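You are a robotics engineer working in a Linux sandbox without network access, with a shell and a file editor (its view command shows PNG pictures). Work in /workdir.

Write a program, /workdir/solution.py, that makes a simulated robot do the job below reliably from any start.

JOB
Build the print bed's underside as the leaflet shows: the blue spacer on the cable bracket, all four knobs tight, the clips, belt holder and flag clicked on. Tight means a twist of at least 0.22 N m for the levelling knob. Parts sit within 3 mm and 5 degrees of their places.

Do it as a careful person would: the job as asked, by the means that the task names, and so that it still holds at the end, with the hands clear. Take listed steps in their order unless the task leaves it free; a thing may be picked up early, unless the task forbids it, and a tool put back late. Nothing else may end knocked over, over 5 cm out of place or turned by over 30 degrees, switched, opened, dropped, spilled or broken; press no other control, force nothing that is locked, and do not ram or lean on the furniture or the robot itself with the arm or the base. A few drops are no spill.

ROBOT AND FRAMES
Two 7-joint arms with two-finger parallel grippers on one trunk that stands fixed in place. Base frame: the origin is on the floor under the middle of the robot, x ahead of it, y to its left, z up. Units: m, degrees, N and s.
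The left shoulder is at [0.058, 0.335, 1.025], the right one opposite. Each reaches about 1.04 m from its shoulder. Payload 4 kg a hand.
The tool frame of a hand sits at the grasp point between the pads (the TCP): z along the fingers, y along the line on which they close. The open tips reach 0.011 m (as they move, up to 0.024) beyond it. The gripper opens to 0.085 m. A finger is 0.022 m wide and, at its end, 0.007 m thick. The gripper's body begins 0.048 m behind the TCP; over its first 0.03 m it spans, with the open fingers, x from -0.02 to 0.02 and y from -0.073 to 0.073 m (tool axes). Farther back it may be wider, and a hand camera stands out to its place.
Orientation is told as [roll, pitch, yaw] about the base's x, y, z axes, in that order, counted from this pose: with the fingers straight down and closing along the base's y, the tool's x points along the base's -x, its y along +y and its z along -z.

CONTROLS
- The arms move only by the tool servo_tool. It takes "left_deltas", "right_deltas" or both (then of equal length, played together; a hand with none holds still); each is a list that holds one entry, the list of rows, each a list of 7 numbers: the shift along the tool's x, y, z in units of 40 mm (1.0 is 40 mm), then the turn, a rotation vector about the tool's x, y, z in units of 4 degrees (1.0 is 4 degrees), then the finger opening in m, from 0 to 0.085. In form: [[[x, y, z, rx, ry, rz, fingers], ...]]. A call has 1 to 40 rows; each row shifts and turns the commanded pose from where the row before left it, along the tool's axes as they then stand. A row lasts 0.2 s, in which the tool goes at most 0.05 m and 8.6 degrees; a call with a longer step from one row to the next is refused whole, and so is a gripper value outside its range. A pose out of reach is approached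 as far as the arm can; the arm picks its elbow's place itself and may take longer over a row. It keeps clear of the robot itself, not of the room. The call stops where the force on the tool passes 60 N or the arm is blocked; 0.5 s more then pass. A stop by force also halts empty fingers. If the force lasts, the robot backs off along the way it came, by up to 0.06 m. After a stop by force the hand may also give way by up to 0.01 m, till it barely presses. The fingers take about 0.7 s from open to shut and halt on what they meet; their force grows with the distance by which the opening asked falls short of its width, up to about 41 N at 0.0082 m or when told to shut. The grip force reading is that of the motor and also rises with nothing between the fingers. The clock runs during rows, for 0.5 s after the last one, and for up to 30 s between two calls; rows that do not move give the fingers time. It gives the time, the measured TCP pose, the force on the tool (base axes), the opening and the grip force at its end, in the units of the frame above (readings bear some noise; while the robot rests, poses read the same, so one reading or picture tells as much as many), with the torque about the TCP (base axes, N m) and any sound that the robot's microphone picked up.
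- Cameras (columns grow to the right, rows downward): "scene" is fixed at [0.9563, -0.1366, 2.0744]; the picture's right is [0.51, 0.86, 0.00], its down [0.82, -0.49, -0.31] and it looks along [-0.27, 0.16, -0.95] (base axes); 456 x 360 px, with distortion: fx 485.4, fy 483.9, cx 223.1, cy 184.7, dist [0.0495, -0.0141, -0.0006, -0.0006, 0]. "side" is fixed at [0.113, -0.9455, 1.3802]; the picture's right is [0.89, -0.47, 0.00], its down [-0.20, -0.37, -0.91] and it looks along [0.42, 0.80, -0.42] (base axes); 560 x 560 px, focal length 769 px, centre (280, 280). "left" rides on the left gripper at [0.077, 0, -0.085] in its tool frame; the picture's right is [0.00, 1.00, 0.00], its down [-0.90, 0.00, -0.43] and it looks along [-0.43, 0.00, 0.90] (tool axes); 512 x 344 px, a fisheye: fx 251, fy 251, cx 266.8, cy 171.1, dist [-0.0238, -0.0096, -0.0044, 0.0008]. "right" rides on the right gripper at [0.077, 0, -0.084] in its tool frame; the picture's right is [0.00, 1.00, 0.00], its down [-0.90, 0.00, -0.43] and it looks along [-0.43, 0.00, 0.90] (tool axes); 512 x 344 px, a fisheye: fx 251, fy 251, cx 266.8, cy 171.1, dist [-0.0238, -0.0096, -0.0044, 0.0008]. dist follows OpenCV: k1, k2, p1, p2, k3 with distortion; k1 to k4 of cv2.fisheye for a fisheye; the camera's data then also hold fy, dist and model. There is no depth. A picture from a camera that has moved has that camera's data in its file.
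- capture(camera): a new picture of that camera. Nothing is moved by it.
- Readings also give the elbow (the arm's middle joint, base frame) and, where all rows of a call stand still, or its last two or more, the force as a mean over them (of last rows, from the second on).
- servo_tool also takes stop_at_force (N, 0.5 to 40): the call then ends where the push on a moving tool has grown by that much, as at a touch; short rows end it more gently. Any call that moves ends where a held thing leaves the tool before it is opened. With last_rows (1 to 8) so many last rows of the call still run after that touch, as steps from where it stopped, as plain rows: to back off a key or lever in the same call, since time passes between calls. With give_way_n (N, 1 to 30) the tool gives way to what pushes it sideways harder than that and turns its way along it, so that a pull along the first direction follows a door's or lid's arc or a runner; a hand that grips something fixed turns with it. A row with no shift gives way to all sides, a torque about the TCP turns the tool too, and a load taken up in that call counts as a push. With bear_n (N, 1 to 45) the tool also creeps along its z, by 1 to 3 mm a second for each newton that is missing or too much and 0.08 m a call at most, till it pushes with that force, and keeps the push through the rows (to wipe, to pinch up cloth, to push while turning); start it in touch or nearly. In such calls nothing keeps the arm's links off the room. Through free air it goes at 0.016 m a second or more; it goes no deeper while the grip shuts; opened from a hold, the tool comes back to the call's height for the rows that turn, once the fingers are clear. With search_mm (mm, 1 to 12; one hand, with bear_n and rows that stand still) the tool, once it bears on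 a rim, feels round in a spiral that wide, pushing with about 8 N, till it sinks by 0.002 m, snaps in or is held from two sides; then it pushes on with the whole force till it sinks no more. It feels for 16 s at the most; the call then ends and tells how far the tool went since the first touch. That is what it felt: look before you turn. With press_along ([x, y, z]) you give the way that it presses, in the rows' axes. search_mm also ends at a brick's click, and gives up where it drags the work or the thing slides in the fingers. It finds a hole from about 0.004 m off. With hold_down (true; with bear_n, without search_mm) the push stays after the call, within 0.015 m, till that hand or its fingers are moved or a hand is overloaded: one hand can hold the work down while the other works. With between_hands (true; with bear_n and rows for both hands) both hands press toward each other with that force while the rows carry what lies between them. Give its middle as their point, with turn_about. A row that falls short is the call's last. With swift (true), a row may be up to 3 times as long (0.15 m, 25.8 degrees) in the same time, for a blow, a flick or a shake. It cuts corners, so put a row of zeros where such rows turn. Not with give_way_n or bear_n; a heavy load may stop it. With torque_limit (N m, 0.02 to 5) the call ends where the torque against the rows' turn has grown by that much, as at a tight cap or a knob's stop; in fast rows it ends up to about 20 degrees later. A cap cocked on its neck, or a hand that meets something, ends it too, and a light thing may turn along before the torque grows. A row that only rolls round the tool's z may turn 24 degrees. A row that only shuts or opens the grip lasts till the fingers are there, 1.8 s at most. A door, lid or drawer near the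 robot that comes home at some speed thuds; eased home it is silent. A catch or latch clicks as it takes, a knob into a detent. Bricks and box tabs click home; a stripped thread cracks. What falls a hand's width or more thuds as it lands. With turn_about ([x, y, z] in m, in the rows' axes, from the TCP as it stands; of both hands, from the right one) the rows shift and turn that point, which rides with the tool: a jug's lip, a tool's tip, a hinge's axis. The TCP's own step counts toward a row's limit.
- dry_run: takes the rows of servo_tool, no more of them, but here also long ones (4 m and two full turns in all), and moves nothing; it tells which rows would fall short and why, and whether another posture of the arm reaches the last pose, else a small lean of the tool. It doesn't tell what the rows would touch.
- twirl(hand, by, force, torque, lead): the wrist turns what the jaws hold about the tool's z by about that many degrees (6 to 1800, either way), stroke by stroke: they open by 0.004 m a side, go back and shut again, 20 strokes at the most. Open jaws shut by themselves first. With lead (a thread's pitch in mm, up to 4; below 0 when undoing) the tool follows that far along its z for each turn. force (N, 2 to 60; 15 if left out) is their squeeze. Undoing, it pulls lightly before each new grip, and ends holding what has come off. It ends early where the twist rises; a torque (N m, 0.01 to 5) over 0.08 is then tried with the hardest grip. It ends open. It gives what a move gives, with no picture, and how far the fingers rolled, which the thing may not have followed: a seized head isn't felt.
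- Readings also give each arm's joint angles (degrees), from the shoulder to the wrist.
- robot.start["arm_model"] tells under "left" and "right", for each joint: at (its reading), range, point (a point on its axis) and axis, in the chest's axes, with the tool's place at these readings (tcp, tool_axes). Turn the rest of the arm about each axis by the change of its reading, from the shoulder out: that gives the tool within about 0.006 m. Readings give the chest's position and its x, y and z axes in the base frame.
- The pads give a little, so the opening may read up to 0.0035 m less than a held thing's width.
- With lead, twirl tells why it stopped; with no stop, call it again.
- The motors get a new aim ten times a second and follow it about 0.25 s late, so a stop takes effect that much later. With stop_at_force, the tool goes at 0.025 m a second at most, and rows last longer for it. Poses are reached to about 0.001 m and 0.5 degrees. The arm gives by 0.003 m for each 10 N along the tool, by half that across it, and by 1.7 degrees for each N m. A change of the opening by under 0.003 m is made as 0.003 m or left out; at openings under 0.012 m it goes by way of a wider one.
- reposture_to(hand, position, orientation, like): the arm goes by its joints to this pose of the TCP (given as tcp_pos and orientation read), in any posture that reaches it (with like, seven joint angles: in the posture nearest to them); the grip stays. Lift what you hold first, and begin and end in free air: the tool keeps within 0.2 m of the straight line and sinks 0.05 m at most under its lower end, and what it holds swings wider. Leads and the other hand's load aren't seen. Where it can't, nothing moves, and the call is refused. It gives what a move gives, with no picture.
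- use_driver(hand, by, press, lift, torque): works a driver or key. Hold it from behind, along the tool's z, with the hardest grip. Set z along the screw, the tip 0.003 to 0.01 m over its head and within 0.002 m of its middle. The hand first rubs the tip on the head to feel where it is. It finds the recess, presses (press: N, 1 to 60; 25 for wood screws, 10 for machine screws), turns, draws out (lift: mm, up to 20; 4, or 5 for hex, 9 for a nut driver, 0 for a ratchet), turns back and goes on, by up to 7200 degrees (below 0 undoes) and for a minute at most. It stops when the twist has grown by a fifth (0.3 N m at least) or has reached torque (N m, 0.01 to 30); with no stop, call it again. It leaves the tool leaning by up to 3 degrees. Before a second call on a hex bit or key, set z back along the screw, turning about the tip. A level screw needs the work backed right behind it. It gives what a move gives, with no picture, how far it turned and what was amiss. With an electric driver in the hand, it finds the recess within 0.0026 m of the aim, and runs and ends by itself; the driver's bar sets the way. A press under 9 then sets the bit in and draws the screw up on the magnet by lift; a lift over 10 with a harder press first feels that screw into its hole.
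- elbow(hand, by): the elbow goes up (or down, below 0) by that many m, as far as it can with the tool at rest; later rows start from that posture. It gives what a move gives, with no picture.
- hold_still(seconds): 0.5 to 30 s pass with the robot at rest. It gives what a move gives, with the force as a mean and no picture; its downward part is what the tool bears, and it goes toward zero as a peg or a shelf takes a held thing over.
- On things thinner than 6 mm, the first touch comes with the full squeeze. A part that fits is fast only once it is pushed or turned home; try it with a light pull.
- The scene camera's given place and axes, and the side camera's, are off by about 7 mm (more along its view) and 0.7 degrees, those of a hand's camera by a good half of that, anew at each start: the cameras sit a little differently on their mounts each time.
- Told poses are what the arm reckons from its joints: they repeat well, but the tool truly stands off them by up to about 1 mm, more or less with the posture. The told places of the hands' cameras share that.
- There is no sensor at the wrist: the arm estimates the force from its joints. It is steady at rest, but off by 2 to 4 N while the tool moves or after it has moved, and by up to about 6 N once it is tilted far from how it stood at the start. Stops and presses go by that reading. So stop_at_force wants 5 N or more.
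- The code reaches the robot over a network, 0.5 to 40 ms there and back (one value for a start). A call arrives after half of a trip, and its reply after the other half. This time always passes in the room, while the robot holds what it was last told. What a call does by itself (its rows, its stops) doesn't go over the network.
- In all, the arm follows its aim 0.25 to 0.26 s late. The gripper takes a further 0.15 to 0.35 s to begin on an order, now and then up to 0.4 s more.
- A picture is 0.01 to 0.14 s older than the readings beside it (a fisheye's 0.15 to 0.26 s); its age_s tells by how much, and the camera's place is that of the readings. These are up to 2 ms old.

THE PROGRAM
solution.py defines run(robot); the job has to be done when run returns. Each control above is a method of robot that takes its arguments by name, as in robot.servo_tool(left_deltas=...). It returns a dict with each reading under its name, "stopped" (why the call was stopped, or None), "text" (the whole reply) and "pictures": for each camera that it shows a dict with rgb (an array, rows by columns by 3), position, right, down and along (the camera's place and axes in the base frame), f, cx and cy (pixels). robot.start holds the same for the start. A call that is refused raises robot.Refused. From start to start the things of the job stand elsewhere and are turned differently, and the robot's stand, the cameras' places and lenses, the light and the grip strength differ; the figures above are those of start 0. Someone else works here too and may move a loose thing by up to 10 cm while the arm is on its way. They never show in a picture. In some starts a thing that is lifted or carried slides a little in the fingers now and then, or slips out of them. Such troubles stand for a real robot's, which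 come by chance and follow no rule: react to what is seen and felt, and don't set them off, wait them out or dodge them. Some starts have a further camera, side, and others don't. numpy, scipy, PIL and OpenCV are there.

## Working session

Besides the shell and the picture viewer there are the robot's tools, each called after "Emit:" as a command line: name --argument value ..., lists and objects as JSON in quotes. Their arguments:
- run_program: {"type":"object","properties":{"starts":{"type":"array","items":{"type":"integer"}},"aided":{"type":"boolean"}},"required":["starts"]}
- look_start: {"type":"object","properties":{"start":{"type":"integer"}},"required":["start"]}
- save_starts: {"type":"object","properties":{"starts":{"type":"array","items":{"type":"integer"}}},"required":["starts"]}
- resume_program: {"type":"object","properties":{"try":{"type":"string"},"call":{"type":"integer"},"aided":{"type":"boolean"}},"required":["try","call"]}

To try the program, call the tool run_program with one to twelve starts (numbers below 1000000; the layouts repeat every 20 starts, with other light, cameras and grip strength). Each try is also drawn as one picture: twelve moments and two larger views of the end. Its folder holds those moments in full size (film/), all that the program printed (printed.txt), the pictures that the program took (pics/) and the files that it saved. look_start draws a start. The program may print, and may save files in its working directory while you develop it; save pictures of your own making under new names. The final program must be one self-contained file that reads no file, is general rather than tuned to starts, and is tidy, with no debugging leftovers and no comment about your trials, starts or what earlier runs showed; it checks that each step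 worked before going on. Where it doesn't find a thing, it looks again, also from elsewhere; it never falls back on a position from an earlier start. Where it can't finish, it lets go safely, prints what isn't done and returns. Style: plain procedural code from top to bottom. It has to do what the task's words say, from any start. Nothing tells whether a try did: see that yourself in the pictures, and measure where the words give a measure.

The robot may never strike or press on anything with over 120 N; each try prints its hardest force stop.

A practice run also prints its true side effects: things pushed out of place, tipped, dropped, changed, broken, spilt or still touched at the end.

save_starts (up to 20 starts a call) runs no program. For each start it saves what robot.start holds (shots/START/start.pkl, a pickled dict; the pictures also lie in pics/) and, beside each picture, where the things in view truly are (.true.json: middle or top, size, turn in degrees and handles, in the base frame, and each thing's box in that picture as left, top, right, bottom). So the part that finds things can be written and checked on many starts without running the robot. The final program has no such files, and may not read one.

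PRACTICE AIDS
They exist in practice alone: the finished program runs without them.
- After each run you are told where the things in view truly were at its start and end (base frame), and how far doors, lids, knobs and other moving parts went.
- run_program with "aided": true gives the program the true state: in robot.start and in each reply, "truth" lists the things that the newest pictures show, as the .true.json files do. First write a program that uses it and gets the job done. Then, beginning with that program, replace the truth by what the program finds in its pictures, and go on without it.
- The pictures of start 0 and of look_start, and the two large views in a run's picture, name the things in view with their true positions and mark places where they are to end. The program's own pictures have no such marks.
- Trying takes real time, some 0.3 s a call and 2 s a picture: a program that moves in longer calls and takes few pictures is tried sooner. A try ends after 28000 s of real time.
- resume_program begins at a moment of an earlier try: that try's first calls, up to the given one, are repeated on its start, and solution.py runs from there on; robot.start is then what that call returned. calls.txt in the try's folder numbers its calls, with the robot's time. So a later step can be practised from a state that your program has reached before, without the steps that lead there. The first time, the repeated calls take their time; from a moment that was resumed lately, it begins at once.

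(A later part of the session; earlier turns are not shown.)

Emit:
run_program --starts '[140,141,142,143,144,145,146,147,148,149,150,151]'

```text
start 140: the program ran to its end; ended at 1322 s after 605 calls; force stops 0; side effects: none; picture: runs/038_start140/film.png
truly, at the start (base frame, m): cable bracket middle [0.827, 0.209, 0.758], turned -180.0 degrees; short bed spacer middle [0.777, 0.225, 0.756], turned -90.0 degrees; long bed spacer middle [0.73, 0.225, 0.758], turned -90.0 degrees; long bed spacer middle [0.683, 0.225, 0.758], turned -90.0 degrees; long bed spacer middle [0.636, 0.225, 0.758], turned -90.0 degrees; bed carriage middle [0.715, 0.363, 0.767], turned -90.0 degrees; linear bearing middle [0.769, -0.213, 0.76], turned -90.0 degrees; linear bearing middle [0.769, -0.273, 0.76], turned -90.0 degrees; linear bearing middle [0.701, -0.273, 0.76], turned -90.0 degrees; levelling knob middle [0.771, -0.073, 0.757], turned -90.0 degrees; levelling knob middle [0.771, -0.143, 0.757], turned -90.0 degrees; levelling knob middle [0.701, -0.073, 0.757], turned -90.0 degrees; levelling knob middle [0.701, -0.143, 0.757], turned -90.0 degrees; bearing clip middle [0.637, -0.202, 0.762], turned -90.0 degrees; bearing clip middle [0.637, -0.272, 0.762], turned -90.0 degrees; bearing clip middle [0.701, -0.212, 0.762], turned -90.0 degrees
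truly, at the end (base frame, m): cable bracket middle [0.781, 0.15, 0.758], turned -90.0 degrees; short bed spacer middle [0.765, 0.149, 0.764], turned -88.0 degrees; long bed spacer middle [0.612, 0.001, 0.762], turned -118.0 degrees; long bed spacer middle [0.614, 0.151, 0.762], turned -97.0 degrees; long bed spacer middle [0.762, -0.001, 0.762], turned -119.0 degrees; bed carriage middle [0.688, 0.075, 0.777], turned -91.0 degrees; linear bearing middle [0.663, 0.112, 0.786], turned -91.0 degrees; linear bearing middle [0.687, 0.039, 0.786], turned -91.0 degrees; linear bearing middle [0.715, 0.112, 0.786], turned -91.0 degrees; levelling knob middle [0.763, -0.001, 0.783], turned -71.0 degrees; levelling knob middle [0.615, 0.151, 0.783], turned -109.0 degrees; levelling knob middle [0.765, 0.149, 0.783], turned -73.0 degrees; levelling knob middle [0.613, 0.001, 0.783], turned 15.0 degrees; bearing clip middle [0.715, 0.111, 0.788], turned -91.0 degrees; bearing clip middle [0.688, 0.038, 0.788], turned -91.0 degrees; bearing clip middle [0.663, 0.112, 0.788], turned -91.0 degrees
All parts are fitted.

start 141: the program ran to its end; ended at 1236 s after 594 calls; force stops 0; side effects: none; picture: runs/038_start141/film.png
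truly, at the start (base frame, m): cable bracket middle [0.827, 0.209, 0.758], turned -180.0 degrees; short bed spacer middle [0.777, 0.225, 0.756], turned -90.0 degrees; long bed spacer middle [0.73, 0.225, 0.758], turned -90.0 degrees; long bed spacer middle [0.683, 0.225, 0.758], turned -90.0 degrees; long bed spacer middle [0.636, 0.225, 0.758], turned -90.0 degrees; bed carriage middle [0.715, 0.363, 0.767], turned -90.0 degrees; linear bearing middle [0.769, -0.213, 0.76], turned -90.0 degrees; linear bearing middle [0.769, -0.273, 0.76], turned -90.0 degrees; linear bearing middle [0.701, -0.273, 0.76], turned -90.0 degrees; levelling knob middle [0.771, -0.073, 0.757], turned -90.0 degrees; levelling knob middle [0.771, -0.143, 0.757], turned -90.0 degrees; levelling knob middle [0.701, -0.073, 0.757], turned -90.0 degrees; levelling knob middle [0.701, -0.143, 0.757], turned -90.0 degrees; bearing clip middle [0.637, -0.202, 0.762], turned -90.0 degrees; bearing clip middle [0.637, -0.272, 0.762], turned -90.0 degrees; bearing clip middle [0.701, -0.212, 0.762], turned -90.0 degrees
truly, at the end (base frame, m): cable bracket middle [0.782, 0.145, 0.758], turned -93.0 degrees; short bed spacer middle [0.767, 0.146, 0.764], turned -85.0 degrees; long bed spacer middle [0.614, -0.002, 0.762], turned -108.0 degrees; long bed spacer middle [0.617, 0.148, 0.762], turned -88.0 degrees; long bed spacer middle [0.763, -0.005, 0.762], turned -109.0 degrees; bed carriage middle [0.69, 0.072, 0.777], turned -91.0 degrees; linear bearing middle [0.665, 0.11, 0.786], turned -92.0 degrees; linear bearing middle [0.69, 0.036, 0.786], turned -92.0 degrees; linear bearing middle [0.717, 0.109, 0.786], turned -91.0 degrees; levelling knob middle [0.764, -0.005, 0.783], turned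 -92.0 degrees; levelling knob middle [0.614, -0.002, 0.783], turned -3.0 degrees; levelling knob middle [0.766, 0.145, 0.783], turned -106.0 degrees; levelling knob middle [0.616, 0.148, 0.783], turned -94.0 degrees; bearing clip middle [0.717, 0.108, 0.788], turned -92.0 degrees; bearing clip middle [0.689, 0.035, 0.788], turned -92.0 degrees; bearing clip middle [0.665, 0.109, 0.788], turned -91.0 degrees
All parts are fitted.

start 142: the program ran to its end; ended at 1229 s after 568 calls; force stops 0; side effects: none; picture: runs/038_start142/film.png
truly, at the start (base frame, m): cable bracket middle [0.827, 0.209, 0.758], turned -180.0 degrees; short bed spacer middle [0.777, 0.225, 0.756], turned -90.0 degrees; long bed spacer middle [0.73, 0.225, 0.758], turned -90.0 degrees; long bed spacer middle [0.683, 0.225, 0.758], turned -90.0 degrees; long bed spacer middle [0.636, 0.225, 0.758], turned -90.0 degrees; bed carriage middle [0.715, 0.363, 0.767], turned -90.0 degrees; linear bearing middle [0.769, -0.213, 0.76], turned -90.0 degrees; linear bearing middle [0.769, -0.273, 0.76], turned -90.0 degrees; linear bearing middle [0.701, -0.273, 0.76], turned -90.0 degrees; levelling knob middle [0.771, -0.073, 0.757], turned -90.0 degrees; levelling knob middle [0.771, -0.143, 0.757], turned -90.0 degrees; levelling knob middle [0.701, -0.073, 0.757], turned -90.0 degrees; levelling knob middle [0.701, -0.143, 0.757], turned -90.0 degrees; bearing clip middle [0.637, -0.202, 0.762], turned -90.0 degrees; bearing clip middle [0.637, -0.272, 0.762], turned -90.0 degrees; bearing clip middle [0.701, -0.212, 0.762], turned -90.0 degrees
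truly, at the end (base frame, m): cable bracket middle [0.781, 0.15, 0.758], turned -90.0 degrees; short bed spacer middle [0.764, 0.149, 0.764], turned -93.0 degrees; long bed spacer middle [0.613, 0.0, 0.762], turned -116.0 degrees; long bed spacer middle [0.614, 0.15, 0.762], turned -93.0 degrees; long bed spacer middle [0.763, 0.0, 0.762], turned -119.0 degrees; bed carriage middle [0.689, 0.075, 0.777], turned -91.0 degrees; linear bearing middle [0.689, 0.039, 0.786], turned -91.0 degrees; linear bearing middle [0.664, 0.113, 0.786], turned -91.0 degrees; linear bearing middle [0.716, 0.112, 0.786], turned -91.0 degrees; levelling knob middle [0.613, 0.001, 0.783], turned -28.0 degrees; levelling knob middle [0.614, 0.151, 0.783], turned -111.0 degrees; levelling knob middle [0.764, 0.149, 0.783], turned -83.0 degrees; levelling knob middle [0.763, -0.001, 0.783], turned -74.0 degrees; bearing clip middle [0.663, 0.113, 0.788], turned -91.0 degrees; bearing clip middle [0.689, 0.038, 0.788], turned -91.0 degrees; bearing clip middle [0.715, 0.112, 0.788], turned -91.0 degrees
All parts are fitted.

start 143: the program ran to its end; ended at 1314 s after 611 calls; force stops 0; side effects: none; picture: runs/038_start143/film.png
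truly, at the start (base frame, m): cable bracket middle [0.827, 0.209, 0.758], turned -180.0 degrees; short bed spacer middle [0.777, 0.225, 0.756], turned -90.0 degrees; long bed spacer middle [0.73, 0.225, 0.758], turned -90.0 degrees; long bed spacer middle [0.683, 0.225, 0.758], turned -90.0 degrees; long bed spacer middle [0.636, 0.225, 0.758], turned -90.0 degrees; bed carriage middle [0.715, 0.363, 0.767], turned -90.0 degrees; linear bearing middle [0.769, -0.213, 0.76], turned -90.0 degrees; linear bearing middle [0.769, -0.273, 0.76], turned -90.0 degrees; linear bearing middle [0.701, -0.273, 0.76], turned -90.0 degrees; levelling knob middle [0.771, -0.073, 0.757], turned -90.0 degrees; levelling knob middle [0.771, -0.143, 0.757], turned -90.0 degrees; levelling knob middle [0.701, -0.073, 0.757], turned -90.0 degrees; levelling knob middle [0.701, -0.143, 0.757], turned -90.0 degrees; bearing clip middle [0.637, -0.202, 0.762], turned -90.0 degrees; bearing clip middle [0.637, -0.272, 0.762], turned -90.0 degrees; bearing clip middle [0.701, -0.212, 0.762], turned -90.0 degrees
truly, at the end (base frame, m): cable bracket middle [0.784, 0.148, 0.758], turned -91.0 degrees; short bed spacer middle [0.768, 0.149, 0.764], turned -159.0 degrees; long bed spacer middle [0.617, 0.0, 0.762], turned -116.0 degrees; long bed spacer middle [0.618, 0.15, 0.762], turned -97.0 degrees; long bed spacer middle [0.767, 0.0, 0.762], turned -109.0 degrees; bed carriage middle [0.692, 0.074, 0.777], turned -90.0 degrees; linear bearing middle [0.666, 0.112, 0.786], turned -90.0 degrees; linear bearing middle [0.692, 0.038, 0.786], turned -90.0 degrees; linear bearing middle [0.718, 0.111, 0.786], turned -90.0 degrees; levelling knob middle [0.767, -0.001, 0.783], turned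 -105.0 degrees; levelling knob middle [0.617, 0.0, 0.783], turned 2.0 degrees; levelling knob middle [0.768, 0.149, 0.783], turned -84.0 degrees; levelling knob middle [0.618, 0.15, 0.783], turned -42.0 degrees; bearing clip middle [0.718, 0.111, 0.788], turned -90.0 degrees; bearing clip middle [0.692, 0.037, 0.788], turned -90.0 degrees; bearing clip middle [0.666, 0.111, 0.788], turned -91.0 degrees
blue spacer: it slipped out of the fingers; trying again
blue spacer: the fingers didn't get hold of it; trying again
All parts are fitted.

start 144: the program ran to its end; ended at 1502 s after 714 calls; force stops 0; side effects: none; picture: runs/038_start144/film.png
truly, at the start (base frame, m): cable bracket middle [0.827, 0.209, 0.758], turned -180.0 degrees; short bed spacer middle [0.777, 0.225, 0.756], turned -90.0 degrees; long bed spacer middle [0.73, 0.225, 0.758], turned -90.0 degrees; long bed spacer middle [0.683, 0.225, 0.758], turned -90.0 degrees; long bed spacer middle [0.636, 0.225, 0.758], turned -90.0 degrees; bed carriage middle [0.715, 0.363, 0.767], turned -90.0 degrees; linear bearing middle [0.769, -0.213, 0.76], turned -90.0 degrees; linear bearing middle [0.769, -0.273, 0.76], turned -90.0 degrees; linear bearing middle [0.701, -0.273, 0.76], turned -90.0 degrees; levelling knob middle [0.771, -0.073, 0.757], turned -90.0 degrees; levelling knob middle [0.771, -0.143, 0.757], turned -90.0 degrees; levelling knob middle [0.701, -0.073, 0.757], turned -90.0 degrees; levelling knob middle [0.701, -0.143, 0.757], turned -90.0 degrees; bearing clip middle [0.637, -0.202, 0.762], turned -90.0 degrees; bearing clip middle [0.637, -0.272, 0.762], turned -90.0 degrees; bearing clip middle [0.701, -0.212, 0.762], turned -90.0 degrees
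truly, at the end (base frame, m): cable bracket middle [0.781, 0.148, 0.758], turned -92.0 degrees; short bed spacer middle [0.765, 0.149, 0.764], turned -92.0 degrees; long bed spacer middle [0.615, 0.151, 0.762], turned -90.0 degrees; long bed spacer middle [0.763, -0.002, 0.762], turned -114.0 degrees; long bed spacer middle [0.613, 0.001, 0.762], turned -110.0 degrees; bed carriage middle [0.689, 0.075, 0.777], turned -91.0 degrees; linear bearing middle [0.664, 0.112, 0.786], turned -91.0 degrees; linear bearing middle [0.689, 0.038, 0.786], turned -91.0 degrees; linear bearing middle [0.716, 0.111, 0.786], turned -91.0 degrees; levelling knob middle [0.762, -0.002, 0.783], turned -71.0 degrees; levelling knob middle [0.612, 0.001, 0.783], turned -26.0 degrees; levelling knob middle [0.765, 0.148, 0.783], turned -59.0 degrees; levelling knob middle [0.615, 0.151, 0.783], turned -121.0 degrees; bearing clip middle [0.716, 0.111, 0.788], turned -92.0 degrees; bearing clip middle [0.688, 0.038, 0.788], turned -91.0 degrees; bearing clip middle [0.664, 0.112, 0.788], turned -92.0 degrees
cable bracket: the fingers didn't get hold of it; trying again
All parts are fitted.

start 145: the program ran to its end; ended at 1253 s after 577 calls; force stops 0; side effects: none; picture: runs/038_start145/film.png
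truly, at the start (base frame, m): cable bracket middle [0.827, 0.209, 0.758], turned -180.0 degrees; short bed spacer middle [0.777, 0.225, 0.756], turned -90.0 degrees; long bed spacer middle [0.73, 0.225, 0.758], turned -90.0 degrees; long bed spacer middle [0.683, 0.225, 0.758], turned -90.0 degrees; long bed spacer middle [0.636, 0.225, 0.758], turned -90.0 degrees; bed carriage middle [0.715, 0.363, 0.767], turned -90.0 degrees; linear bearing middle [0.769, -0.213, 0.76], turned -90.0 degrees; linear bearing middle [0.769, -0.273, 0.76], turned -90.0 degrees; linear bearing middle [0.701, -0.273, 0.76], turned -90.0 degrees; levelling knob middle [0.771, -0.073, 0.757], turned -90.0 degrees; levelling knob middle [0.771, -0.143, 0.757], turned -90.0 degrees; levelling knob middle [0.701, -0.073, 0.757], turned -90.0 degrees; levelling knob middle [0.701, -0.143, 0.757], turned -90.0 degrees; bearing clip middle [0.637, -0.202, 0.762], turned -90.0 degrees; bearing clip middle [0.637, -0.272, 0.762], turned -90.0 degrees; bearing clip middle [0.701, -0.212, 0.762], turned -90.0 degrees
truly, at the end (base frame, m): cable bracket middle [0.781, 0.149, 0.758], turned -91.0 degrees; short bed spacer middle [0.765, 0.149, 0.764], turned -89.0 degrees; long bed spacer middle [0.616, 0.152, 0.762], turned -93.0 degrees; long bed spacer middle [0.613, 0.001, 0.762], turned -129.0 degrees; long bed spacer middle [0.763, -0.001, 0.762], turned -106.0 degrees; bed carriage middle [0.69, 0.075, 0.777], turned -91.0 degrees; linear bearing middle [0.665, 0.114, 0.786], turned 89.0 degrees; linear bearing middle [0.689, 0.038, 0.786], turned -91.0 degrees; linear bearing middle [0.717, 0.112, 0.786], turned -91.0 degrees; levelling knob middle [0.763, -0.001, 0.783], turned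 -89.0 degrees; levelling knob middle [0.613, 0.001, 0.783], turned 57.0 degrees; levelling knob middle [0.765, 0.149, 0.783], turned 153.0 degrees; levelling knob middle [0.615, 0.151, 0.783], turned -116.0 degrees; bearing clip middle [0.664, 0.113, 0.788], turned -91.0 degrees; bearing clip middle [0.716, 0.112, 0.788], turned -91.0 degrees; bearing clip middle [0.689, 0.038, 0.788], turned -91.0 degrees
bearing: it slipped out of the fingers; trying again
All parts are fitted.

start 146: the program ran to its end; ended at 1329 s after 634 calls; force stops 0; side effects: none; picture: runs/038_start146/film.png
truly, at the start (base frame, m): cable bracket middle [0.827, 0.209, 0.758], turned -180.0 degrees; short bed spacer middle [0.777, 0.225, 0.756], turned -90.0 degrees; long bed spacer middle [0.73, 0.225, 0.758], turned -90.0 degrees; long bed spacer middle [0.683, 0.225, 0.758], turned -90.0 degrees; long bed spacer middle [0.636, 0.225, 0.758], turned -90.0 degrees; bed carriage middle [0.715, 0.363, 0.767], turned -90.0 degrees; linear bearing middle [0.769, -0.213, 0.76], turned -90.0 degrees; linear bearing middle [0.769, -0.273, 0.76], turned -90.0 degrees; linear bearing middle [0.701, -0.273, 0.76], turned -90.0 degrees; levelling knob middle [0.771, -0.073, 0.757], turned -90.0 degrees; levelling knob middle [0.771, -0.143, 0.757], turned -90.0 degrees; levelling knob middle [0.701, -0.073, 0.757], turned -90.0 degrees; levelling knob middle [0.701, -0.143, 0.757], turned -90.0 degrees; bearing clip middle [0.637, -0.202, 0.762], turned -90.0 degrees; bearing clip middle [0.637, -0.272, 0.762], turned -90.0 degrees; bearing clip middle [0.701, -0.212, 0.762], turned -90.0 degrees
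truly, at the end (base frame, m): cable bracket middle [0.786, 0.148, 0.758], turned -92.0 degrees; short bed spacer middle [0.769, 0.148, 0.764], turned -92.0 degrees; long bed spacer middle [0.619, 0.15, 0.762], turned -127.0 degrees; long bed spacer middle [0.617, 0.0, 0.762], turned -103.0 degrees; long bed spacer middle [0.767, -0.002, 0.762], turned -88.0 degrees; bed carriage middle [0.694, 0.074, 0.777], turned -91.0 degrees; linear bearing middle [0.668, 0.112, 0.786], turned -91.0 degrees; linear bearing middle [0.693, 0.037, 0.786], turned 89.0 degrees; linear bearing middle [0.721, 0.11, 0.786], turned -91.0 degrees; levelling knob middle [0.617, 0.0, 0.783], turned 8.0 degrees; levelling knob middle [0.619, 0.15, 0.783], turned -113.0 degrees; levelling knob middle [0.769, 0.148, 0.783], turned 115.0 degrees; levelling knob middle [0.767, -0.002, 0.783], turned -123.0 degrees; bearing clip middle [0.72, 0.111, 0.788], turned -91.0 degrees; bearing clip middle [0.693, 0.037, 0.788], turned -92.0 degrees; bearing clip middle [0.668, 0.112, 0.788], turned -91.0 degrees
knob: it doesn't sit in the fingers as it should; trying again
bearing: it slipped out of the fingers; trying again
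All parts are fitted.

start 147: the program ran to its end; ended at 1587 s after 795 calls; force stops 0; side effects: none; picture: runs/038_start147/film.png
truly, at the start (base frame, m): cable bracket middle [0.827, 0.209, 0.758], turned -180.0 degrees; short bed spacer middle [0.777, 0.225, 0.756], turned -90.0 degrees; long bed spacer middle [0.73, 0.225, 0.758], turned -90.0 degrees; long bed spacer middle [0.683, 0.225, 0.758], turned -90.0 degrees; long bed spacer middle [0.636, 0.225, 0.758], turned -90.0 degrees; bed carriage middle [0.715, 0.363, 0.767], turned -90.0 degrees; linear bearing middle [0.769, -0.213, 0.76], turned -90.0 degrees; linear bearing middle [0.769, -0.273, 0.76], turned -90.0 degrees; linear bearing middle [0.701, -0.273, 0.76], turned -90.0 degrees; levelling knob middle [0.771, -0.073, 0.757], turned -90.0 degrees; levelling knob middle [0.771, -0.143, 0.757], turned -90.0 degrees; levelling knob middle [0.701, -0.073, 0.757], turned -90.0 degrees; levelling knob middle [0.701, -0.143, 0.757], turned -90.0 degrees; bearing clip middle [0.637, -0.202, 0.762], turned -90.0 degrees; bearing clip middle [0.637, -0.272, 0.762], turned -90.0 degrees; bearing clip middle [0.701, -0.212, 0.762], turned -90.0 degrees
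truly, at the end (base frame, m): cable bracket middle [0.782, 0.148, 0.758], turned -91.0 degrees; short bed spacer middle [0.765, 0.149, 0.764], turned -90.0 degrees; long bed spacer middle [0.613, 0.001, 0.762], turned -121.0 degrees; long bed spacer middle [0.616, 0.151, 0.762], turned -95.0 degrees; long bed spacer middle [0.763, -0.001, 0.762], turned -107.0 degrees; bed carriage middle [0.689, 0.075, 0.777], turned -91.0 degrees; linear bearing middle [0.664, 0.113, 0.786], turned -91.0 degrees; linear bearing middle [0.689, 0.039, 0.786], turned -91.0 degrees; linear bearing middle [0.716, 0.112, 0.786], turned 89.0 degrees; levelling knob middle [0.763, -0.001, 0.783], turned -62.0 degrees; levelling knob middle [0.613, 0.001, 0.783], turned -5.0 degrees; levelling knob middle [0.766, 0.149, 0.783], turned -79.0 degrees; levelling knob middle [0.616, 0.151, 0.783], turned -58.0 degrees; bearing clip middle [0.664, 0.113, 0.788], turned -91.0 degrees; bearing clip middle [0.716, 0.112, 0.788], turned -91.0 degrees; bearing clip middle [0.689, 0.038, 0.788], turned -91.0 degrees
All parts are fitted.

start 148: the program ran to its end; ended at 1271 s after 610 calls; force stops 0; side effects: none; picture: runs/038_start148/film.png
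truly, at the start (base frame, m): cable bracket middle [0.827, 0.209, 0.758], turned -180.0 degrees; short bed spacer middle [0.777, 0.225, 0.756], turned -90.0 degrees; long bed spacer middle [0.73, 0.225, 0.758], turned -90.0 degrees; long bed spacer middle [0.683, 0.225, 0.758], turned -90.0 degrees; long bed spacer middle [0.636, 0.225, 0.758], turned -90.0 degrees; bed carriage middle [0.715, 0.363, 0.767], turned -90.0 degrees; linear bearing middle [0.769, -0.213, 0.76], turned -90.0 degrees; linear bearing middle [0.769, -0.273, 0.76], turned -90.0 degrees; linear bearing middle [0.701, -0.273, 0.76], turned -90.0 degrees; levelling knob middle [0.771, -0.073, 0.757], turned -90.0 degrees; levelling knob middle [0.771, -0.143, 0.757], turned -90.0 degrees; levelling knob middle [0.701, -0.073, 0.757], turned -90.0 degrees; levelling knob middle [0.701, -0.143, 0.757], turned -90.0 degrees; bearing clip middle [0.637, -0.202, 0.762], turned -90.0 degrees; bearing clip middle [0.637, -0.272, 0.762], turned -90.0 degrees; bearing clip middle [0.701, -0.212, 0.762], turned -90.0 degrees
truly, at the end (base frame, m): cable bracket middle [0.783, 0.149, 0.758], turned -91.0 degrees; short bed spacer middle [0.766, 0.149, 0.764], turned -3.0 degrees; long bed spacer middle [0.614, 0.001, 0.762], turned -130.0 degrees; long bed spacer middle [0.617, 0.151, 0.762], turned -91.0 degrees; long bed spacer middle [0.764, -0.001, 0.762], turned -106.0 degrees; bed carriage middle [0.691, 0.075, 0.777], turned -91.0 degrees; linear bearing middle [0.665, 0.112, 0.786], turned -91.0 degrees; linear bearing middle [0.69, 0.039, 0.786], turned -91.0 degrees; linear bearing middle [0.717, 0.111, 0.786], turned -91.0 degrees; levelling knob middle [0.764, -0.001, 0.783], turned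 -49.0 degrees; levelling knob middle [0.614, 0.001, 0.783], turned 2.0 degrees; levelling knob middle [0.766, 0.149, 0.783], turned -73.0 degrees; levelling knob middle [0.616, 0.151, 0.783], turned -71.0 degrees; bearing clip middle [0.69, 0.038, 0.788], turned -91.0 degrees; bearing clip middle [0.717, 0.112, 0.788], turned -90.0 degrees; bearing clip middle [0.665, 0.112, 0.788], turned -91.0 degrees
blue spacer: it slipped out of the fingers; trying again
bearing: it slipped out of the fingers; trying again
All parts are fitted.

start 149: the program ran to its end; ended at 1426 s after 686 calls; force stops 0; side effects: none; picture: runs/038_start149/film.png
truly, at the start (base frame, m): cable bracket middle [0.827, 0.209, 0.758], turned -180.0 degrees; short bed spacer middle [0.777, 0.225, 0.756], turned -90.0 degrees; long bed spacer middle [0.73, 0.225, 0.758], turned -90.0 degrees; long bed spacer middle [0.683, 0.225, 0.758], turned -90.0 degrees; long bed spacer middle [0.636, 0.225, 0.758], turned -90.0 degrees; bed carriage middle [0.715, 0.363, 0.767], turned -90.0 degrees; linear bearing middle [0.769, -0.213, 0.76], turned -90.0 degrees; linear bearing middle [0.769, -0.273, 0.76], turned -90.0 degrees; linear bearing middle [0.701, -0.273, 0.76], turned -90.0 degrees; levelling knob middle [0.771, -0.073, 0.757], turned -90.0 degrees; levelling knob middle [0.771, -0.143, 0.757], turned -90.0 degrees; levelling knob middle [0.701, -0.073, 0.757], turned -90.0 degrees; levelling knob middle [0.701, -0.143, 0.757], turned -90.0 degrees; bearing clip middle [0.637, -0.202, 0.762], turned -90.0 degrees; bearing clip middle [0.637, -0.272, 0.762], turned -90.0 degrees; bearing clip middle [0.701, -0.212, 0.762], turned -90.0 degrees
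truly, at the end (base frame, m): cable bracket middle [0.782, 0.149, 0.758], turned -92.0 degrees; short bed spacer middle [0.766, 0.149, 0.764], turned -93.0 degrees; long bed spacer middle [0.616, 0.152, 0.762], turned -89.0 degrees; long bed spacer middle [0.614, 0.001, 0.762], turned -120.0 degrees; long bed spacer middle [0.763, -0.001, 0.762], turned -108.0 degrees; bed carriage middle [0.689, 0.075, 0.777], turned -91.0 degrees; linear bearing middle [0.664, 0.113, 0.786], turned -91.0 degrees; linear bearing middle [0.688, 0.038, 0.786], turned -91.0 degrees; linear bearing middle [0.715, 0.111, 0.786], turned -91.0 degrees; levelling knob middle [0.764, -0.001, 0.783], turned -82.0 degrees; levelling knob middle [0.616, 0.151, 0.783], turned -114.0 degrees; levelling knob middle [0.766, 0.149, 0.783], turned -83.0 degrees; levelling knob middle [0.614, 0.001, 0.783], turned 35.0 degrees; bearing clip middle [0.715, 0.112, 0.788], turned -91.0 degrees; bearing clip middle [0.688, 0.038, 0.788], turned -91.0 degrees; bearing clip middle [0.663, 0.112, 0.788], turned -91.0 degrees
cable bracket: the fingers didn't get hold of it; trying again
All parts are fitted.

start 150: the program ran to its end; ended at 1143 s after 543 calls; force stops 0; side effects: none; picture: runs/038_start150/film.png
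truly, at the start (base frame, m): cable bracket middle [0.827, 0.209, 0.758], turned -180.0 degrees; short bed spacer middle [0.777, 0.225, 0.756], turned -90.0 degrees; long bed spacer middle [0.73, 0.225, 0.758], turned -90.0 degrees; long bed spacer middle [0.683, 0.225, 0.758], turned -90.0 degrees; long bed spacer middle [0.636, 0.225, 0.758], turned -90.0 degrees; bed carriage middle [0.715, 0.363, 0.767], turned -90.0 degrees; linear bearing middle [0.769, -0.213, 0.76], turned -90.0 degrees; linear bearing middle [0.769, -0.273, 0.76], turned -90.0 degrees; linear bearing middle [0.701, -0.273, 0.76], turned -90.0 degrees; levelling knob middle [0.771, -0.073, 0.757], turned -90.0 degrees; levelling knob middle [0.771, -0.143, 0.757], turned -90.0 degrees; levelling knob middle [0.701, -0.073, 0.757], turned -90.0 degrees; levelling knob middle [0.701, -0.143, 0.757], turned -90.0 degrees; bearing clip middle [0.637, -0.202, 0.762], turned -90.0 degrees; bearing clip middle [0.637, -0.272, 0.762], turned -90.0 degrees; bearing clip middle [0.701, -0.212, 0.762], turned -90.0 degrees
truly, at the end (base frame, m): cable bracket middle [0.782, 0.149, 0.758], turned -93.0 degrees; short bed spacer middle [0.767, 0.149, 0.764], turned -103.0 degrees; long bed spacer middle [0.614, 0.001, 0.762], turned -107.0 degrees; long bed spacer middle [0.617, 0.151, 0.762], turned -92.0 degrees; long bed spacer middle [0.764, -0.001, 0.762], turned -119.0 degrees; bed carriage middle [0.691, 0.075, 0.777], turned -91.0 degrees; linear bearing middle [0.69, 0.039, 0.786], turned -91.0 degrees; linear bearing middle [0.665, 0.114, 0.786], turned -91.0 degrees; linear bearing middle [0.718, 0.113, 0.786], turned 89.0 degrees; levelling knob middle [0.764, -0.001, 0.783], turned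 -83.0 degrees; levelling knob middle [0.614, 0.001, 0.783], turned -7.0 degrees; levelling knob middle [0.767, 0.149, 0.783], turned -76.0 degrees; levelling knob middle [0.617, 0.151, 0.783], turned -60.0 degrees; bearing clip middle [0.665, 0.113, 0.788], turned -90.0 degrees; bearing clip middle [0.69, 0.038, 0.788], turned -91.0 degrees; bearing clip middle [0.717, 0.112, 0.788], turned -91.0 degrees
All parts are fitted.

start 151: the program ran to its end; ended at 1250 s after 568 calls; force stops 0; side effects: none; picture: runs/038_start151/film.png
truly, at the start (base frame, m): cable bracket middle [0.827, 0.209, 0.758], turned -180.0 degrees; short bed spacer middle [0.777, 0.225, 0.756], turned -90.0 degrees; long bed spacer middle [0.73, 0.225, 0.758], turned -90.0 degrees; long bed spacer middle [0.683, 0.225, 0.758], turned -90.0 degrees; long bed spacer middle [0.636, 0.225, 0.758], turned -90.0 degrees; bed carriage middle [0.715, 0.363, 0.767], turned -90.0 degrees; linear bearing middle [0.769, -0.213, 0.76], turned -90.0 degrees; linear bearing middle [0.769, -0.273, 0.76], turned -90.0 degrees; linear bearing middle [0.701, -0.273, 0.76], turned -90.0 degrees; levelling knob middle [0.771, -0.073, 0.757], turned -90.0 degrees; levelling knob middle [0.771, -0.143, 0.757], turned -90.0 degrees; levelling knob middle [0.701, -0.073, 0.757], turned -90.0 degrees; levelling knob middle [0.701, -0.143, 0.757], turned -90.0 degrees; bearing clip middle [0.637, -0.202, 0.762], turned -90.0 degrees; bearing clip middle [0.637, -0.272, 0.762], turned -90.0 degrees; bearing clip middle [0.701, -0.212, 0.762], turned -90.0 degrees
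truly, at the end (base frame, m): cable bracket middle [0.783, 0.149, 0.758], turned -91.0 degrees; short bed spacer middle [0.767, 0.149, 0.764], turned -91.0 degrees; long bed spacer middle [0.614, 0.002, 0.762], turned -124.0 degrees; long bed spacer middle [0.617, 0.152, 0.762], turned -89.0 degrees; long bed spacer middle [0.764, 0.0, 0.762], turned -107.0 degrees; bed carriage middle [0.691, 0.075, 0.777], turned -91.0 degrees; linear bearing middle [0.69, 0.038, 0.786], turned -91.0 degrees; linear bearing middle [0.666, 0.113, 0.786], turned -91.0 degrees; linear bearing middle [0.718, 0.112, 0.786], turned -90.0 degrees; levelling knob middle [0.614, 0.002, 0.783], turned 20.0 degrees; levelling knob middle [0.617, 0.151, 0.783], turned -107.0 degrees; levelling knob middle [0.767, 0.149, 0.783], turned -74.0 degrees; levelling knob middle [0.764, -0.001, 0.783], turned -33.0 degrees; bearing clip middle [0.69, 0.038, 0.788], turned -91.0 degrees; bearing clip middle [0.665, 0.113, 0.788], turned -91.0 degrees; bearing clip middle [0.717, 0.112, 0.788], turned -91.0 degrees
All parts are fitted.
```

```bash
cd /workdir; ls runs/038_start147 runs/038_start147/film; ls runs/038_start147/pics | grep png | tr '\n' ' '; head -5 runs/038_start147/calls.txt | cut -c1-200; for s in 144 147 149 150; do echo; echo $s $(grep -c capture runs/038_start$s/calls.txt); grep capture runs/038_start$s/calls.txt | awk '{printf "%s ", $1}'; done
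```

```text
runs/038_start147:
calls.txt
film
film.png
pics
printed.txt
solution.py

runs/038_start147/film:
00_0s.png
01_53s.png
02_95s.png
03_154s.png
04_236s.png
05_378s.png
06_532s.png
07_773s.png
08_912s.png
09_1126s.png
10_1315s.png
11_1587s.png
000_left.png 000_right.png 000_scene.png 000_side.png 003_left.png 004_right.png 010_right.png 013_right.png 017_right.png 022_left.png 025_left.png 029_left.png 038_left.png 043_right.png 048_left.png 051_left.png 057_left.png 065_left.png 067_left.png 073_left.png 082_left.png 084_left.png 090_left.png 097_left.png 100_left.png 106_left.png 112_left.png 115_left.png 121_left.png 130_left.png 132_left.png 138_left.png 145_left.png 149_left.png 157_left.png 160_left.png 163_left.png 168_left.png 249_left.png 251_left.png 257_left.png 362_left.png 364_left.png 369_left.png 424_left.png 428_right.png 433_right.png 487_right.png 489_right.png 494_right.png 500_right.png 502_right.png 508_right.png 514_right.png 517_right.png 521_left.png 524_left.png 527_left.png 530_left.png 533_left.png 536_left.png 539_left.png 542_left.png 547_right.png 550_right.png 553_right.png 557_left.png 561_right.png 565_left.png 569_right.png 571_right.png 574_right.png 577_right.png 581_right.png 584_right.png 587_right.png 590_right.png 593_right.png 596_right.png 599_right.png 602_right.png 605_right.png 608_right.png 612_left.png 615_left.png 619_left.png 622_left.png 625_left.png 628_left.png 631_left.png 634_left.png 637_left.png 640_left.png 643_left.png 646_left.png 650_right.png 653_right.png 657_left.png 661_right.png 665_right.png 667_right.png 670_right.png 673_right.png 676_right.png 679_right.png 682_right.png 685_right.png 689_left.png 692_left.png 695_left.png 698_left.png 701_left.png 704_left.png 707_left.png 710_left.png 714_left.png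 717_left.png 720_left.png 724_right.png 727_right.png 731_left.png 735_right.png 739_left.png 743_right.png 748_left.png 752_right.png 754_right.png 756_right.png 758_right.png 763_right.png 769_right.png 771_right.png 776_right.png 786_right.png 788_right.png 793_right.png 802_right.png 804_right.png 809_right.png 818_right.png 821_left.png 826_left.png 839_left.png 842_right.png 847_right.png 856_right.png 1 1.7 s servo_tool
2 3.5 s servo_tool
3 3.5 s capture
4 4.0 s capture
5 6.0 s servo_tool

144 93
4 5 9 12 15 19 22 25 32 36 40 42 49 52 55 58 67 70 79 82 91 94 103 106 115 118 127 129 134 142 144 149 155 157 162 168 170 175 181 183 188 194 196 201 207 210 212 217 286 288 293 418 422 427 499 501 506 555 557 562 568 570 575 581 584 588 591 594 597 600 603 606 609 613 616 618 623 629 631 636 646 648 653 662 664 669 676 679 684 696 699 704 713 
147 142
3 4 8 11 14 18 21 24 31 35 39 41 46 52 54 59 66 68 73 79 81 86 92 94 99 107 109 114 120 123 130 133 135 140 211 213 218 316 318 323 374 378 383 434 436 441 447 449 454 460 463 467 470 473 476 479 482 485 488 492 495 498 502 506 510 514 516 519 522 525 528 531 534 537 540 543 546 549 552 556 559 562 565 568 571 574 577 580 583 586 589 593 596 600 604 607 609 612 615 618 621 624 627 631 634 637 640 643 646 649 652 655 658 661 665 668 672 676 680 684 688 692 694 696 698 703 709 711 716 725 727 732 741 743 748 757 760 765 777 780 785 794 
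149 94
3 4 8 11 14 18 21 24 31 35 39 41 48 51 54 57 66 69 78 81 90 93 102 105 114 117 126 128 133 139 141 146 153 155 160 166 168 173 179 181 186 193 195 200 206 209 211 216 286 288 293 378 382 387 471 474 479 527 529 534 540 543 545 550 556 559 563 566 569 572 575 578 581 584 588 591 593 598 604 606 611 619 621 626 635 637 642 649 652 657 668 671 676 685 
150 66
3 4 8 11 14 18 21 24 31 35 39 41 46 53 55 60 67 69 74 80 82 87 93 95 100 106 108 113 119 122 124 129 203 205 210 305 307 312 364 367 372 420 422 427 433 435 440 446 448 453 459 461 466 474 476 481 489 491 496 505 508 513 525 528 533 542 
```

View /workdir/runs/038_start147/film.png

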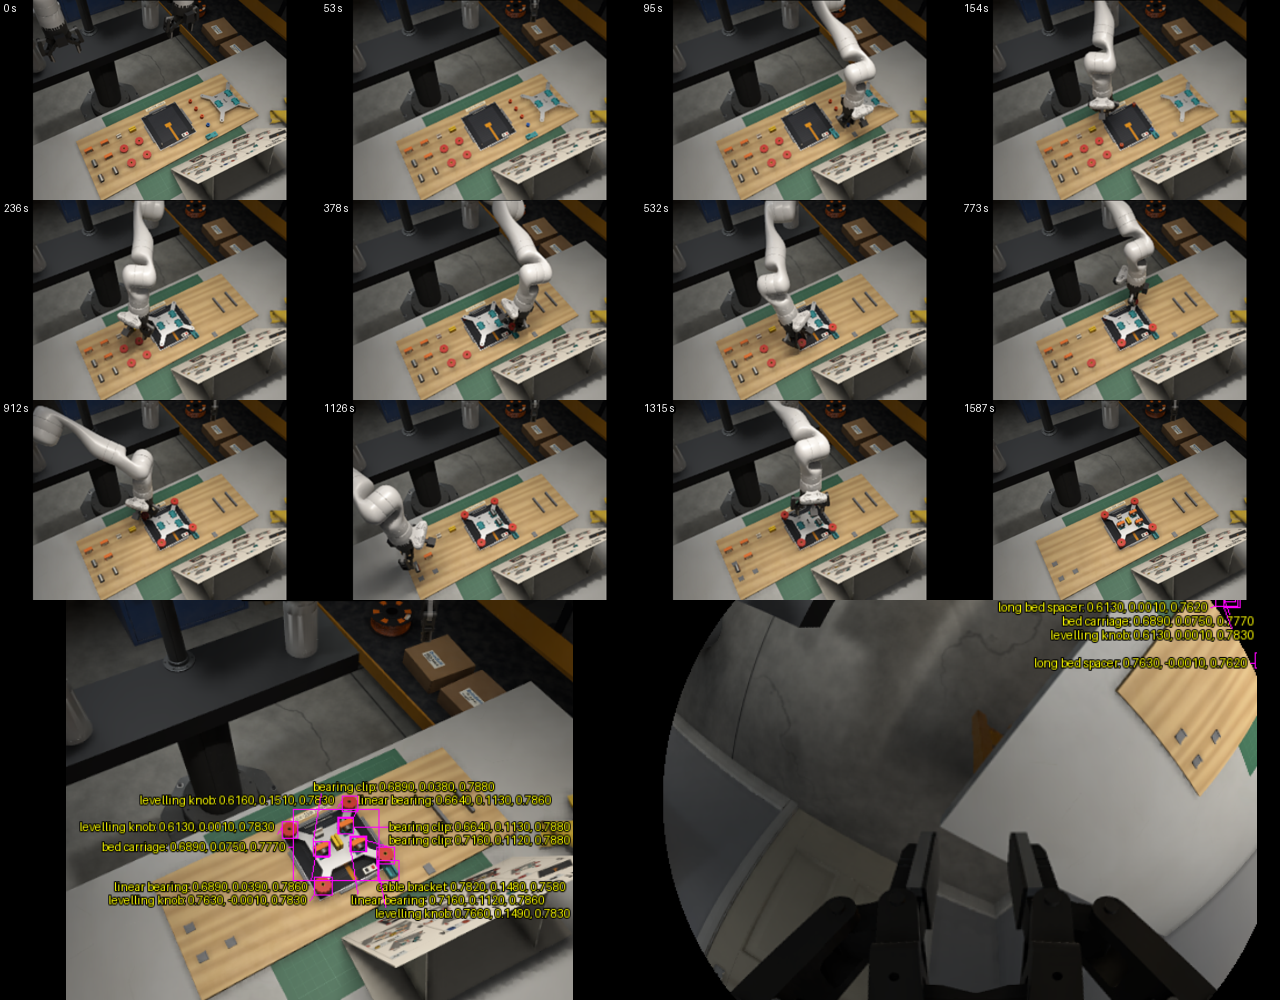

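```bash
cd /workdir && for d in runs/03[05]_start*; do echo $d $(grep "^STEP" $d/log.txt | awk '{n=$(NF-2); if (NR>1) printf "%s:%d ", s, n-p; p=n; s=$2}' | tr ' ' '\n' | awk -F: '($1<6||$1>9) && $2>24' | tr '\n' ' '); done; sed -n 172,283p src/e_find.py
```

```text
runs/030_start100 0:25 3:28 12:27
runs/030_start101 0:25 12:48
runs/030_start102 12:48
runs/030_start103 3:30 12:48
runs/030_start104 0:25 2:33 12:48
runs/030_start105
runs/030_start106 0:25 12:27
runs/030_start107 0:25 12:27
runs/030_start108 0:42 3:31 4:25 12:49
runs/030_start109 0:26 12:48
runs/030_start110 0:25 2:28 5:27 12:63
runs/030_start111 10:35 11:63 12:49 15:26
runs/035_start128 0:25 5:36 15:51
runs/035_start129 12:48
runs/035_start130 0:40
runs/035_start131 0:25 12:48
runs/035_start132 12:27
runs/035_start133 0:31 2:30
runs/035_start134 12:48
runs/035_start135 12:63
runs/035_start136 0:25 5:33
runs/035_start137 3:28 11:27
runs/035_start138 2:28 12:27
runs/035_start139 12:48 13:35 14:59 15:41
def in_line(shot, one, other):
    """Whether the camera sees these two points one behind the other."""
    eye = shot["camera"][:3, 3]
    return length(np.cross(other - eye, one - eye)) < 0.013 * length(one - eye)


def note_loose(job, shot, point, radius):
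    """Brings the list of loose parts around this point up to date."""
    placed = [kind for kind, _ in job["fitted"]]
    wanted = [kind for kind in PARTS if placed.count(kind) < [step[0] for step in STEPS].count(kind)]

    def in_question(place):
        return length((place - point)[:2]) < radius and (abs(apply(inverse(job["bed"]), place)[:2]) < WORK_AREA).all()

    def near(kind, pose):
        return in_question(middle_of(kind, pose))

    def in_sight(kind, pose):
        pixels = project(shot, apply(pose, MODELS[kind]["corners"]))
        return in_picture(shot, pixels).all() and shot["clear"][tuple(np.int32(pixels).T[::-1])].all()

    carriages = [thing for thing in job["loose"] if thing[0] == "carriage"]
    found = []
    if "carriage" in wanted and (not carriages or near(*carriages[0][:2])):
        found = spot_carriage(shot, job["bed"][2, 3])
    screens = [("bed", job["bed"])] + assembly(job) + [thing[:2] for thing in found or carriages]
    known, floor = [thing for thing in job["loose"] if thing[2] > SURE], partial(floor_at, job)
    for colour in dict.fromkeys(PARTS[kind]["colour"] for kind in wanted):
        found += spot(shot, colour, floor, screens, known, in_question)
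    if "bearing" in wanted:
        seated = [middle_of(*thing) for thing in screens if thing[0] in ("bearing", "flag", "belt holder")]
        found += [(kind, pose, merit) for kind, pose, merit in spot_bearings(shot, point, radius, floor, known)
                  if near(kind, pose) and not any(in_line(shot, middle_of(kind, pose), place) for place in seated)]
    for kind, pose, _ in job["loose"]:
        if kind not in ("bearing", "carriage") and near(kind, pose):
            found += spot_again(shot, kind, pose, screens[1:])
    found = [(kind, pose, merit - 0.2 * (kind != "carriage" and not in_sight(kind, pose)))
             for kind, pose, merit in found if kind in wanted]
    kept = [thing for thing in job["loose"] if not (near(*thing[:2]) and in_sight(*thing[:2]))]
    job["loose"] = []
    for kind, pose, merit in sorted(found + [(k, p, m - 0.1 * near(k, p)) for k, p, m in kept], key=lambda t: -t[2]):
        twins = [other for other in job["loose"] if length(middle_of(kind, pose) - middle_of(*other[:2])) < 0.012
                 or kind == other[0] == "carriage"]
        if merit > 0.3 and not twins:
            job["loose"].append((kind, pose, merit))
    log('   seen', [(k, mm(p[:3, 3]), round(yaw_of(p)), round(tilt_of(p)), round(float(m), 2)) for k, p, m in found if m > 0.4 and radius > 0.1 or length((middle_of(k, p) - point)[:2]) < 0.03])  #DEV
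    return found


def misses_at(job, point):
    return sum(length((point - miss)[:2]) < 0.014 for miss in job["misses"])


def candidates(job, kind):
    """The loose parts of this kind with their merits, the best first. Each miss at a spot counts against it."""
    found = [(merit - 0.08 * misses_at(job, middle_of(kind, pose)), pose)
             for other, pose, merit in job["loose"] if other == kind]
    return sorted(found, key=lambda thing: -thing[0])


def is_known(job, kind):
    return any(merit > SURE for merit, _ in candidates(job, kind))


def survey(job, point, turned):
    shot = look_at(job, nearer_hand(job, point), point, 0.26, turned, 0 if turned < 90 else 5)
    follow(job, shot, "bed")
    note_loose(job, shot, point, 0.2)


def search_for(job, kind, turned):
    """Looks over the table from place after place until a part of this kind is surely in sight."""
    side = SIDE[job["working"] or "left"]
    places = [(0.04, 0.24 * side), (0.04, -0.22 * side), (0.08, 0.15), (0.08, -0.15), (0, 0), (-0.08, 0.15),
              (-0.08, -0.15), (0.02, -0.36), (0.02, 0.36), (0.02, -0.54), (0.02, 0.54)]
    points = [apply(job["bed"], [x, y, 0]) for x, y in places]
    if job["last seen"] is not None:
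        survey(job, job["last seen"], turned)
        points.sort(key=lambda point: length(point - job["last seen"]))
    for point in points:
        if is_known(job, kind):
            return
        survey(job, point, turned)


def forget(job, point):
    job["loose"] = [thing for thing in job["loose"] if length(middle_of(*thing[:2]) - point) > 0.014]


def find_again(job, shot, kind, pose):
    """Measures a loose part anew from close by. None if it isn't there any more, or doesn't show well enough."""
    point = job["last seen"] = middle_of(kind, pose)
    found = []
    for other, seen, merit in note_loose(job, shot, point, 0.09):
        moved = length(middle_of(other, seen) - point)
        if other == kind and (merit > SURE and moved < 0.014 or merit > 0.4 and moved < 0.003):
            found.append((merit, seen))
    if found:
        return max(found, key=itemgetter(0))[1]
    job["misses"].append(point)
    forget(job, point)
    return None


def shows_in_place(shot, kind, pose, support):
    """Whether the picture bears out a fitted part. The pale ones can't be told by their colour."""
    if kind == "bearing":
        return support > 0.3 and coloured_share(shot, kind, pose, "teal") < 0.4
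    share = coloured_share(shot, kind, pose, PARTS[kind]["colour"])
    return support > (0.47 if kind == "flag" else 0.3) and (share > 0.45 or share > 0.2 and support > 0.65)
```

```bash
cd /workdir && grep -n "def gleams" -A95 src/c_vision.py; cat tb.py
```

```text
419:def gleams(shot, point, radius):
420-    """Where the level plane through the point shows a short, even gleam on a grey band: (strength, place, yaw)."""
421-    size = int(radius * 1000) + 30
422-    plane = np.dstack([*np.indices((2 * size, 2 * size))[::-1] - size, np.zeros((2 * size, 2 * size))]) / 1000
423-    coloured = (shot["hsv"][..., 1] > 0.5) | colour_mask(shot, "teal")
424-    layers = np.float32(np.dstack([np.log(shot["tone"].mean(2)), coloured | ~shot["clear"]]))
425-    top = cv2.remap(layers, np.float32(project(shot, point + plane)), None, cv2.INTER_LINEAR, borderValue=(0, 1))
426-    maps = []
427-    for yaw in range(0, 180, 9):
428-        turning = cv2.getRotationMatrix2D((size, size), yaw, 1)
429-        view = cv2.warpAffine(top, turning, top.shape[:2], borderValue=(0, 1))
430-        tone, grey = cv2.blur(view[..., 0], (5, 3)), cv2.blur(view[..., 1], (21, 11)) < 0.15
431-        near, far = ([np.roll(tone, side * out, 0) for side in BOTH] for out in (4, 7))
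432-        gleam = tone - np.maximum(*far) + 2 * np.minimum(near[0] - far[0], near[1] - far[1]).clip(None, 0)
433-        beyond = np.maximum(np.roll(gleam, 21, 1), np.roll(gleam, -21, 1)).clip(0)
434-        uneven = np.sqrt(cv2.blur(cv2.blur(tone ** 2, (17, 1)) - cv2.blur(tone, (17, 1)) ** 2, (1, 15)).clip(0))
435-        strength = (cv2.erode(gleam, np.ones((1, 17))) - beyond) / (uneven + 0.04) * grey
436-        maps.append(cv2.warpAffine(strength, cv2.invertAffineTransform(turning), top.shape[:2]))
437-    best, yaws = np.max(maps, 0), 9 * np.argmax(maps, 0)
438-    peaks = zip(*np.nonzero((best == cv2.dilate(best, np.ones((15, 15)))) & (best > 2.5)))
439-    return [(best[at], point + plane[at], yaws[at]) for at in peaks]
440-
441-
442-def spot_bearings(shot, point, radius, floor_at, known):
443-    """The bearings that lie around the point, known by their gleam or from before, as (kind, pose, merit)."""
444-    found, axis_height = [], MODELS["bearing"]["middle"][2] + CRADLE
445-    seeds = gleams(shot, np.r_[point[:2], floor_at(None) + axis_height], radius)
446-    seeds += [(1, middle_of(kind, pose), yaw_of(pose)) for kind, pose, _ in known if kind == "bearing"]
447-    for strength, place, yaw in seeds:
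448-        pixel, shifts = project(shot, place), grid(0.006, 0.001) * [1, 0.35, 0] @ turn(z=yaw).T
449-        for floor in floors_under(shot, pixel, floor_at):
450-            guess = resting("bearing", turn(z=yaw), cast(shot, pixel, floor + axis_height), floor + CRADLE)
451-            guess = sweep(shot, "bearing", guess, shifts)[0]
452-            pose, support = fit(shot, "bearing", guess, guess, [3, 0.4, 0.1, 0.1, 0.1, 5], (), REACHES[4:])
453-            found.append(("bearing", pose, 0.75 * support + min(strength, 10) / 30))
454-    return found
455-
456-
457-def spot_again(shot, kind, pose, others):
458-    """The part, as (kind, pose, merit), if its edges alone show it where it was: glare may hide its colour."""
459-    start = sweep(shot, kind, pose, grid(0.003, 0.001), others)[0]
460-    found, support = fit(shot, kind, start, frame(middle_of(kind, start)), FLAT_SLACK, others, REACHES[3:])
461-    return [(kind, found, min(support, 0.56))] if support > 0.5 and length((found - pose)[:3, 3]) < 0.003 else []
462-
463-
464-def spot(shot, colour, floor_at, screens, known, in_question):
465-    """The loose parts of this colour, as (kind, pose, merit). The screens, the bed first, aren't to be found."""
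466-    mask, found = colourless_mask(shot, screens[0][1]) if colour == "pale" else colour_mask(shot, colour), []
467-    kinds = [kind for kind in RESTS if PARTS[kind]["colour"] == colour]
468-    for kind, pose in screens:
469-        if colour == "pale" or kind in kinds or kind == "carriage" and colour == "teal":
470-            mask &= ~grown(outline_mask(shot, kind, pose), 5)
471-    bed = outline_mask(shot, "sheet", screens[0][1]) | outline_mask(shot, "rim", screens[0][1])
472-    ground = np.maximum(colour_mask(shot, "wood"), bed * (0.5 if colour == "pale" else 0.9))
473-    for patch, pixels in blobs(mask):
474-        place = cast(shot, pixels.mean(0), floor_at(None) + 0.01)
475-        parts = parts_in(shot, kinds, patch, floor_at, known) if in_question(place) else []
476-        parts = [part for part in parts if part[0] > 0.42]
477-        if len(parts) == 1 and colour != "pale" and floor_at(place) > floor_at(None):
478-            parts = [max(parts[0], perched(shot, *parts[0][1:], patch, screens[1:]), key=itemgetter(0))]
479-        found += [(kind, pose, merit - oddness(shot, kind, pose, patch, ground)) for merit, kind, pose in parts]
480-    return found
import time,pickle
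exec(open('src/a_head.py').read()+open('src/b_models.py').read()+open('src/c_vision.py').read())
from ld import shots
np.set_printoptions(suppress=True,linewidth=200)
Z0=.7487
def F(x,y,yaw=0,z=0): return frame([x/1000,y/1000,Z0+z/1000],turn(z=yaw))
B0=F(690,75.4)
KIT=[('cable bracket',F(827,225.5,-90)),('blue spacer',F(777,225.5)),('carriage',F(715,363.8,0,12)),('belt holder',F(636.7,-72.6,90)),('flag',F(636.7,-136.6))]
KIT+=[('red spacer',F(x,225.5)) for x in (635.7,682.8,729.9)]+[('knob',F(x,y)) for x in (700.7,770.7) for y in (-72.6,-142.6)]
KIT+=[('clip',F(*p)) for p in [(636.7,-201.7),(636.6,-271.8),(700.7,-211.8)]]+[('bearing',F(*p,0,1.8)) for p in [(700.7,-272.5),(768.8,-272.5),(768.8,-212.4)]]
def amt(M): return np.round(np.r_[M[:3,3]*1000,spin_of(M[:3,:3])],2)
from v import zoom,gamma,tile
import geo
def over(s,items,P,half,size=400,g=.75,others=()):
    p=dict(s); C=s['camera']; p.update(position=C[:3,3],right=C[:3,0],down=C[:3,1],along=C[:3,2])
    q=zoom(p,P,half,size); im=gamma(q['rgb'],g).copy()
    for k,M in items:
        idx=edges_in_view(s,k,M,others)
        for u in geo.project(q,apply(M,MODELS[k]['points'][idx])):
            if abs(u).max()<5000: cv2.circle(im,(int(u[0]*16),int(u[1]*16)),12,(0,255,0),-1,cv2.LINE_AA,4)
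    return im
```

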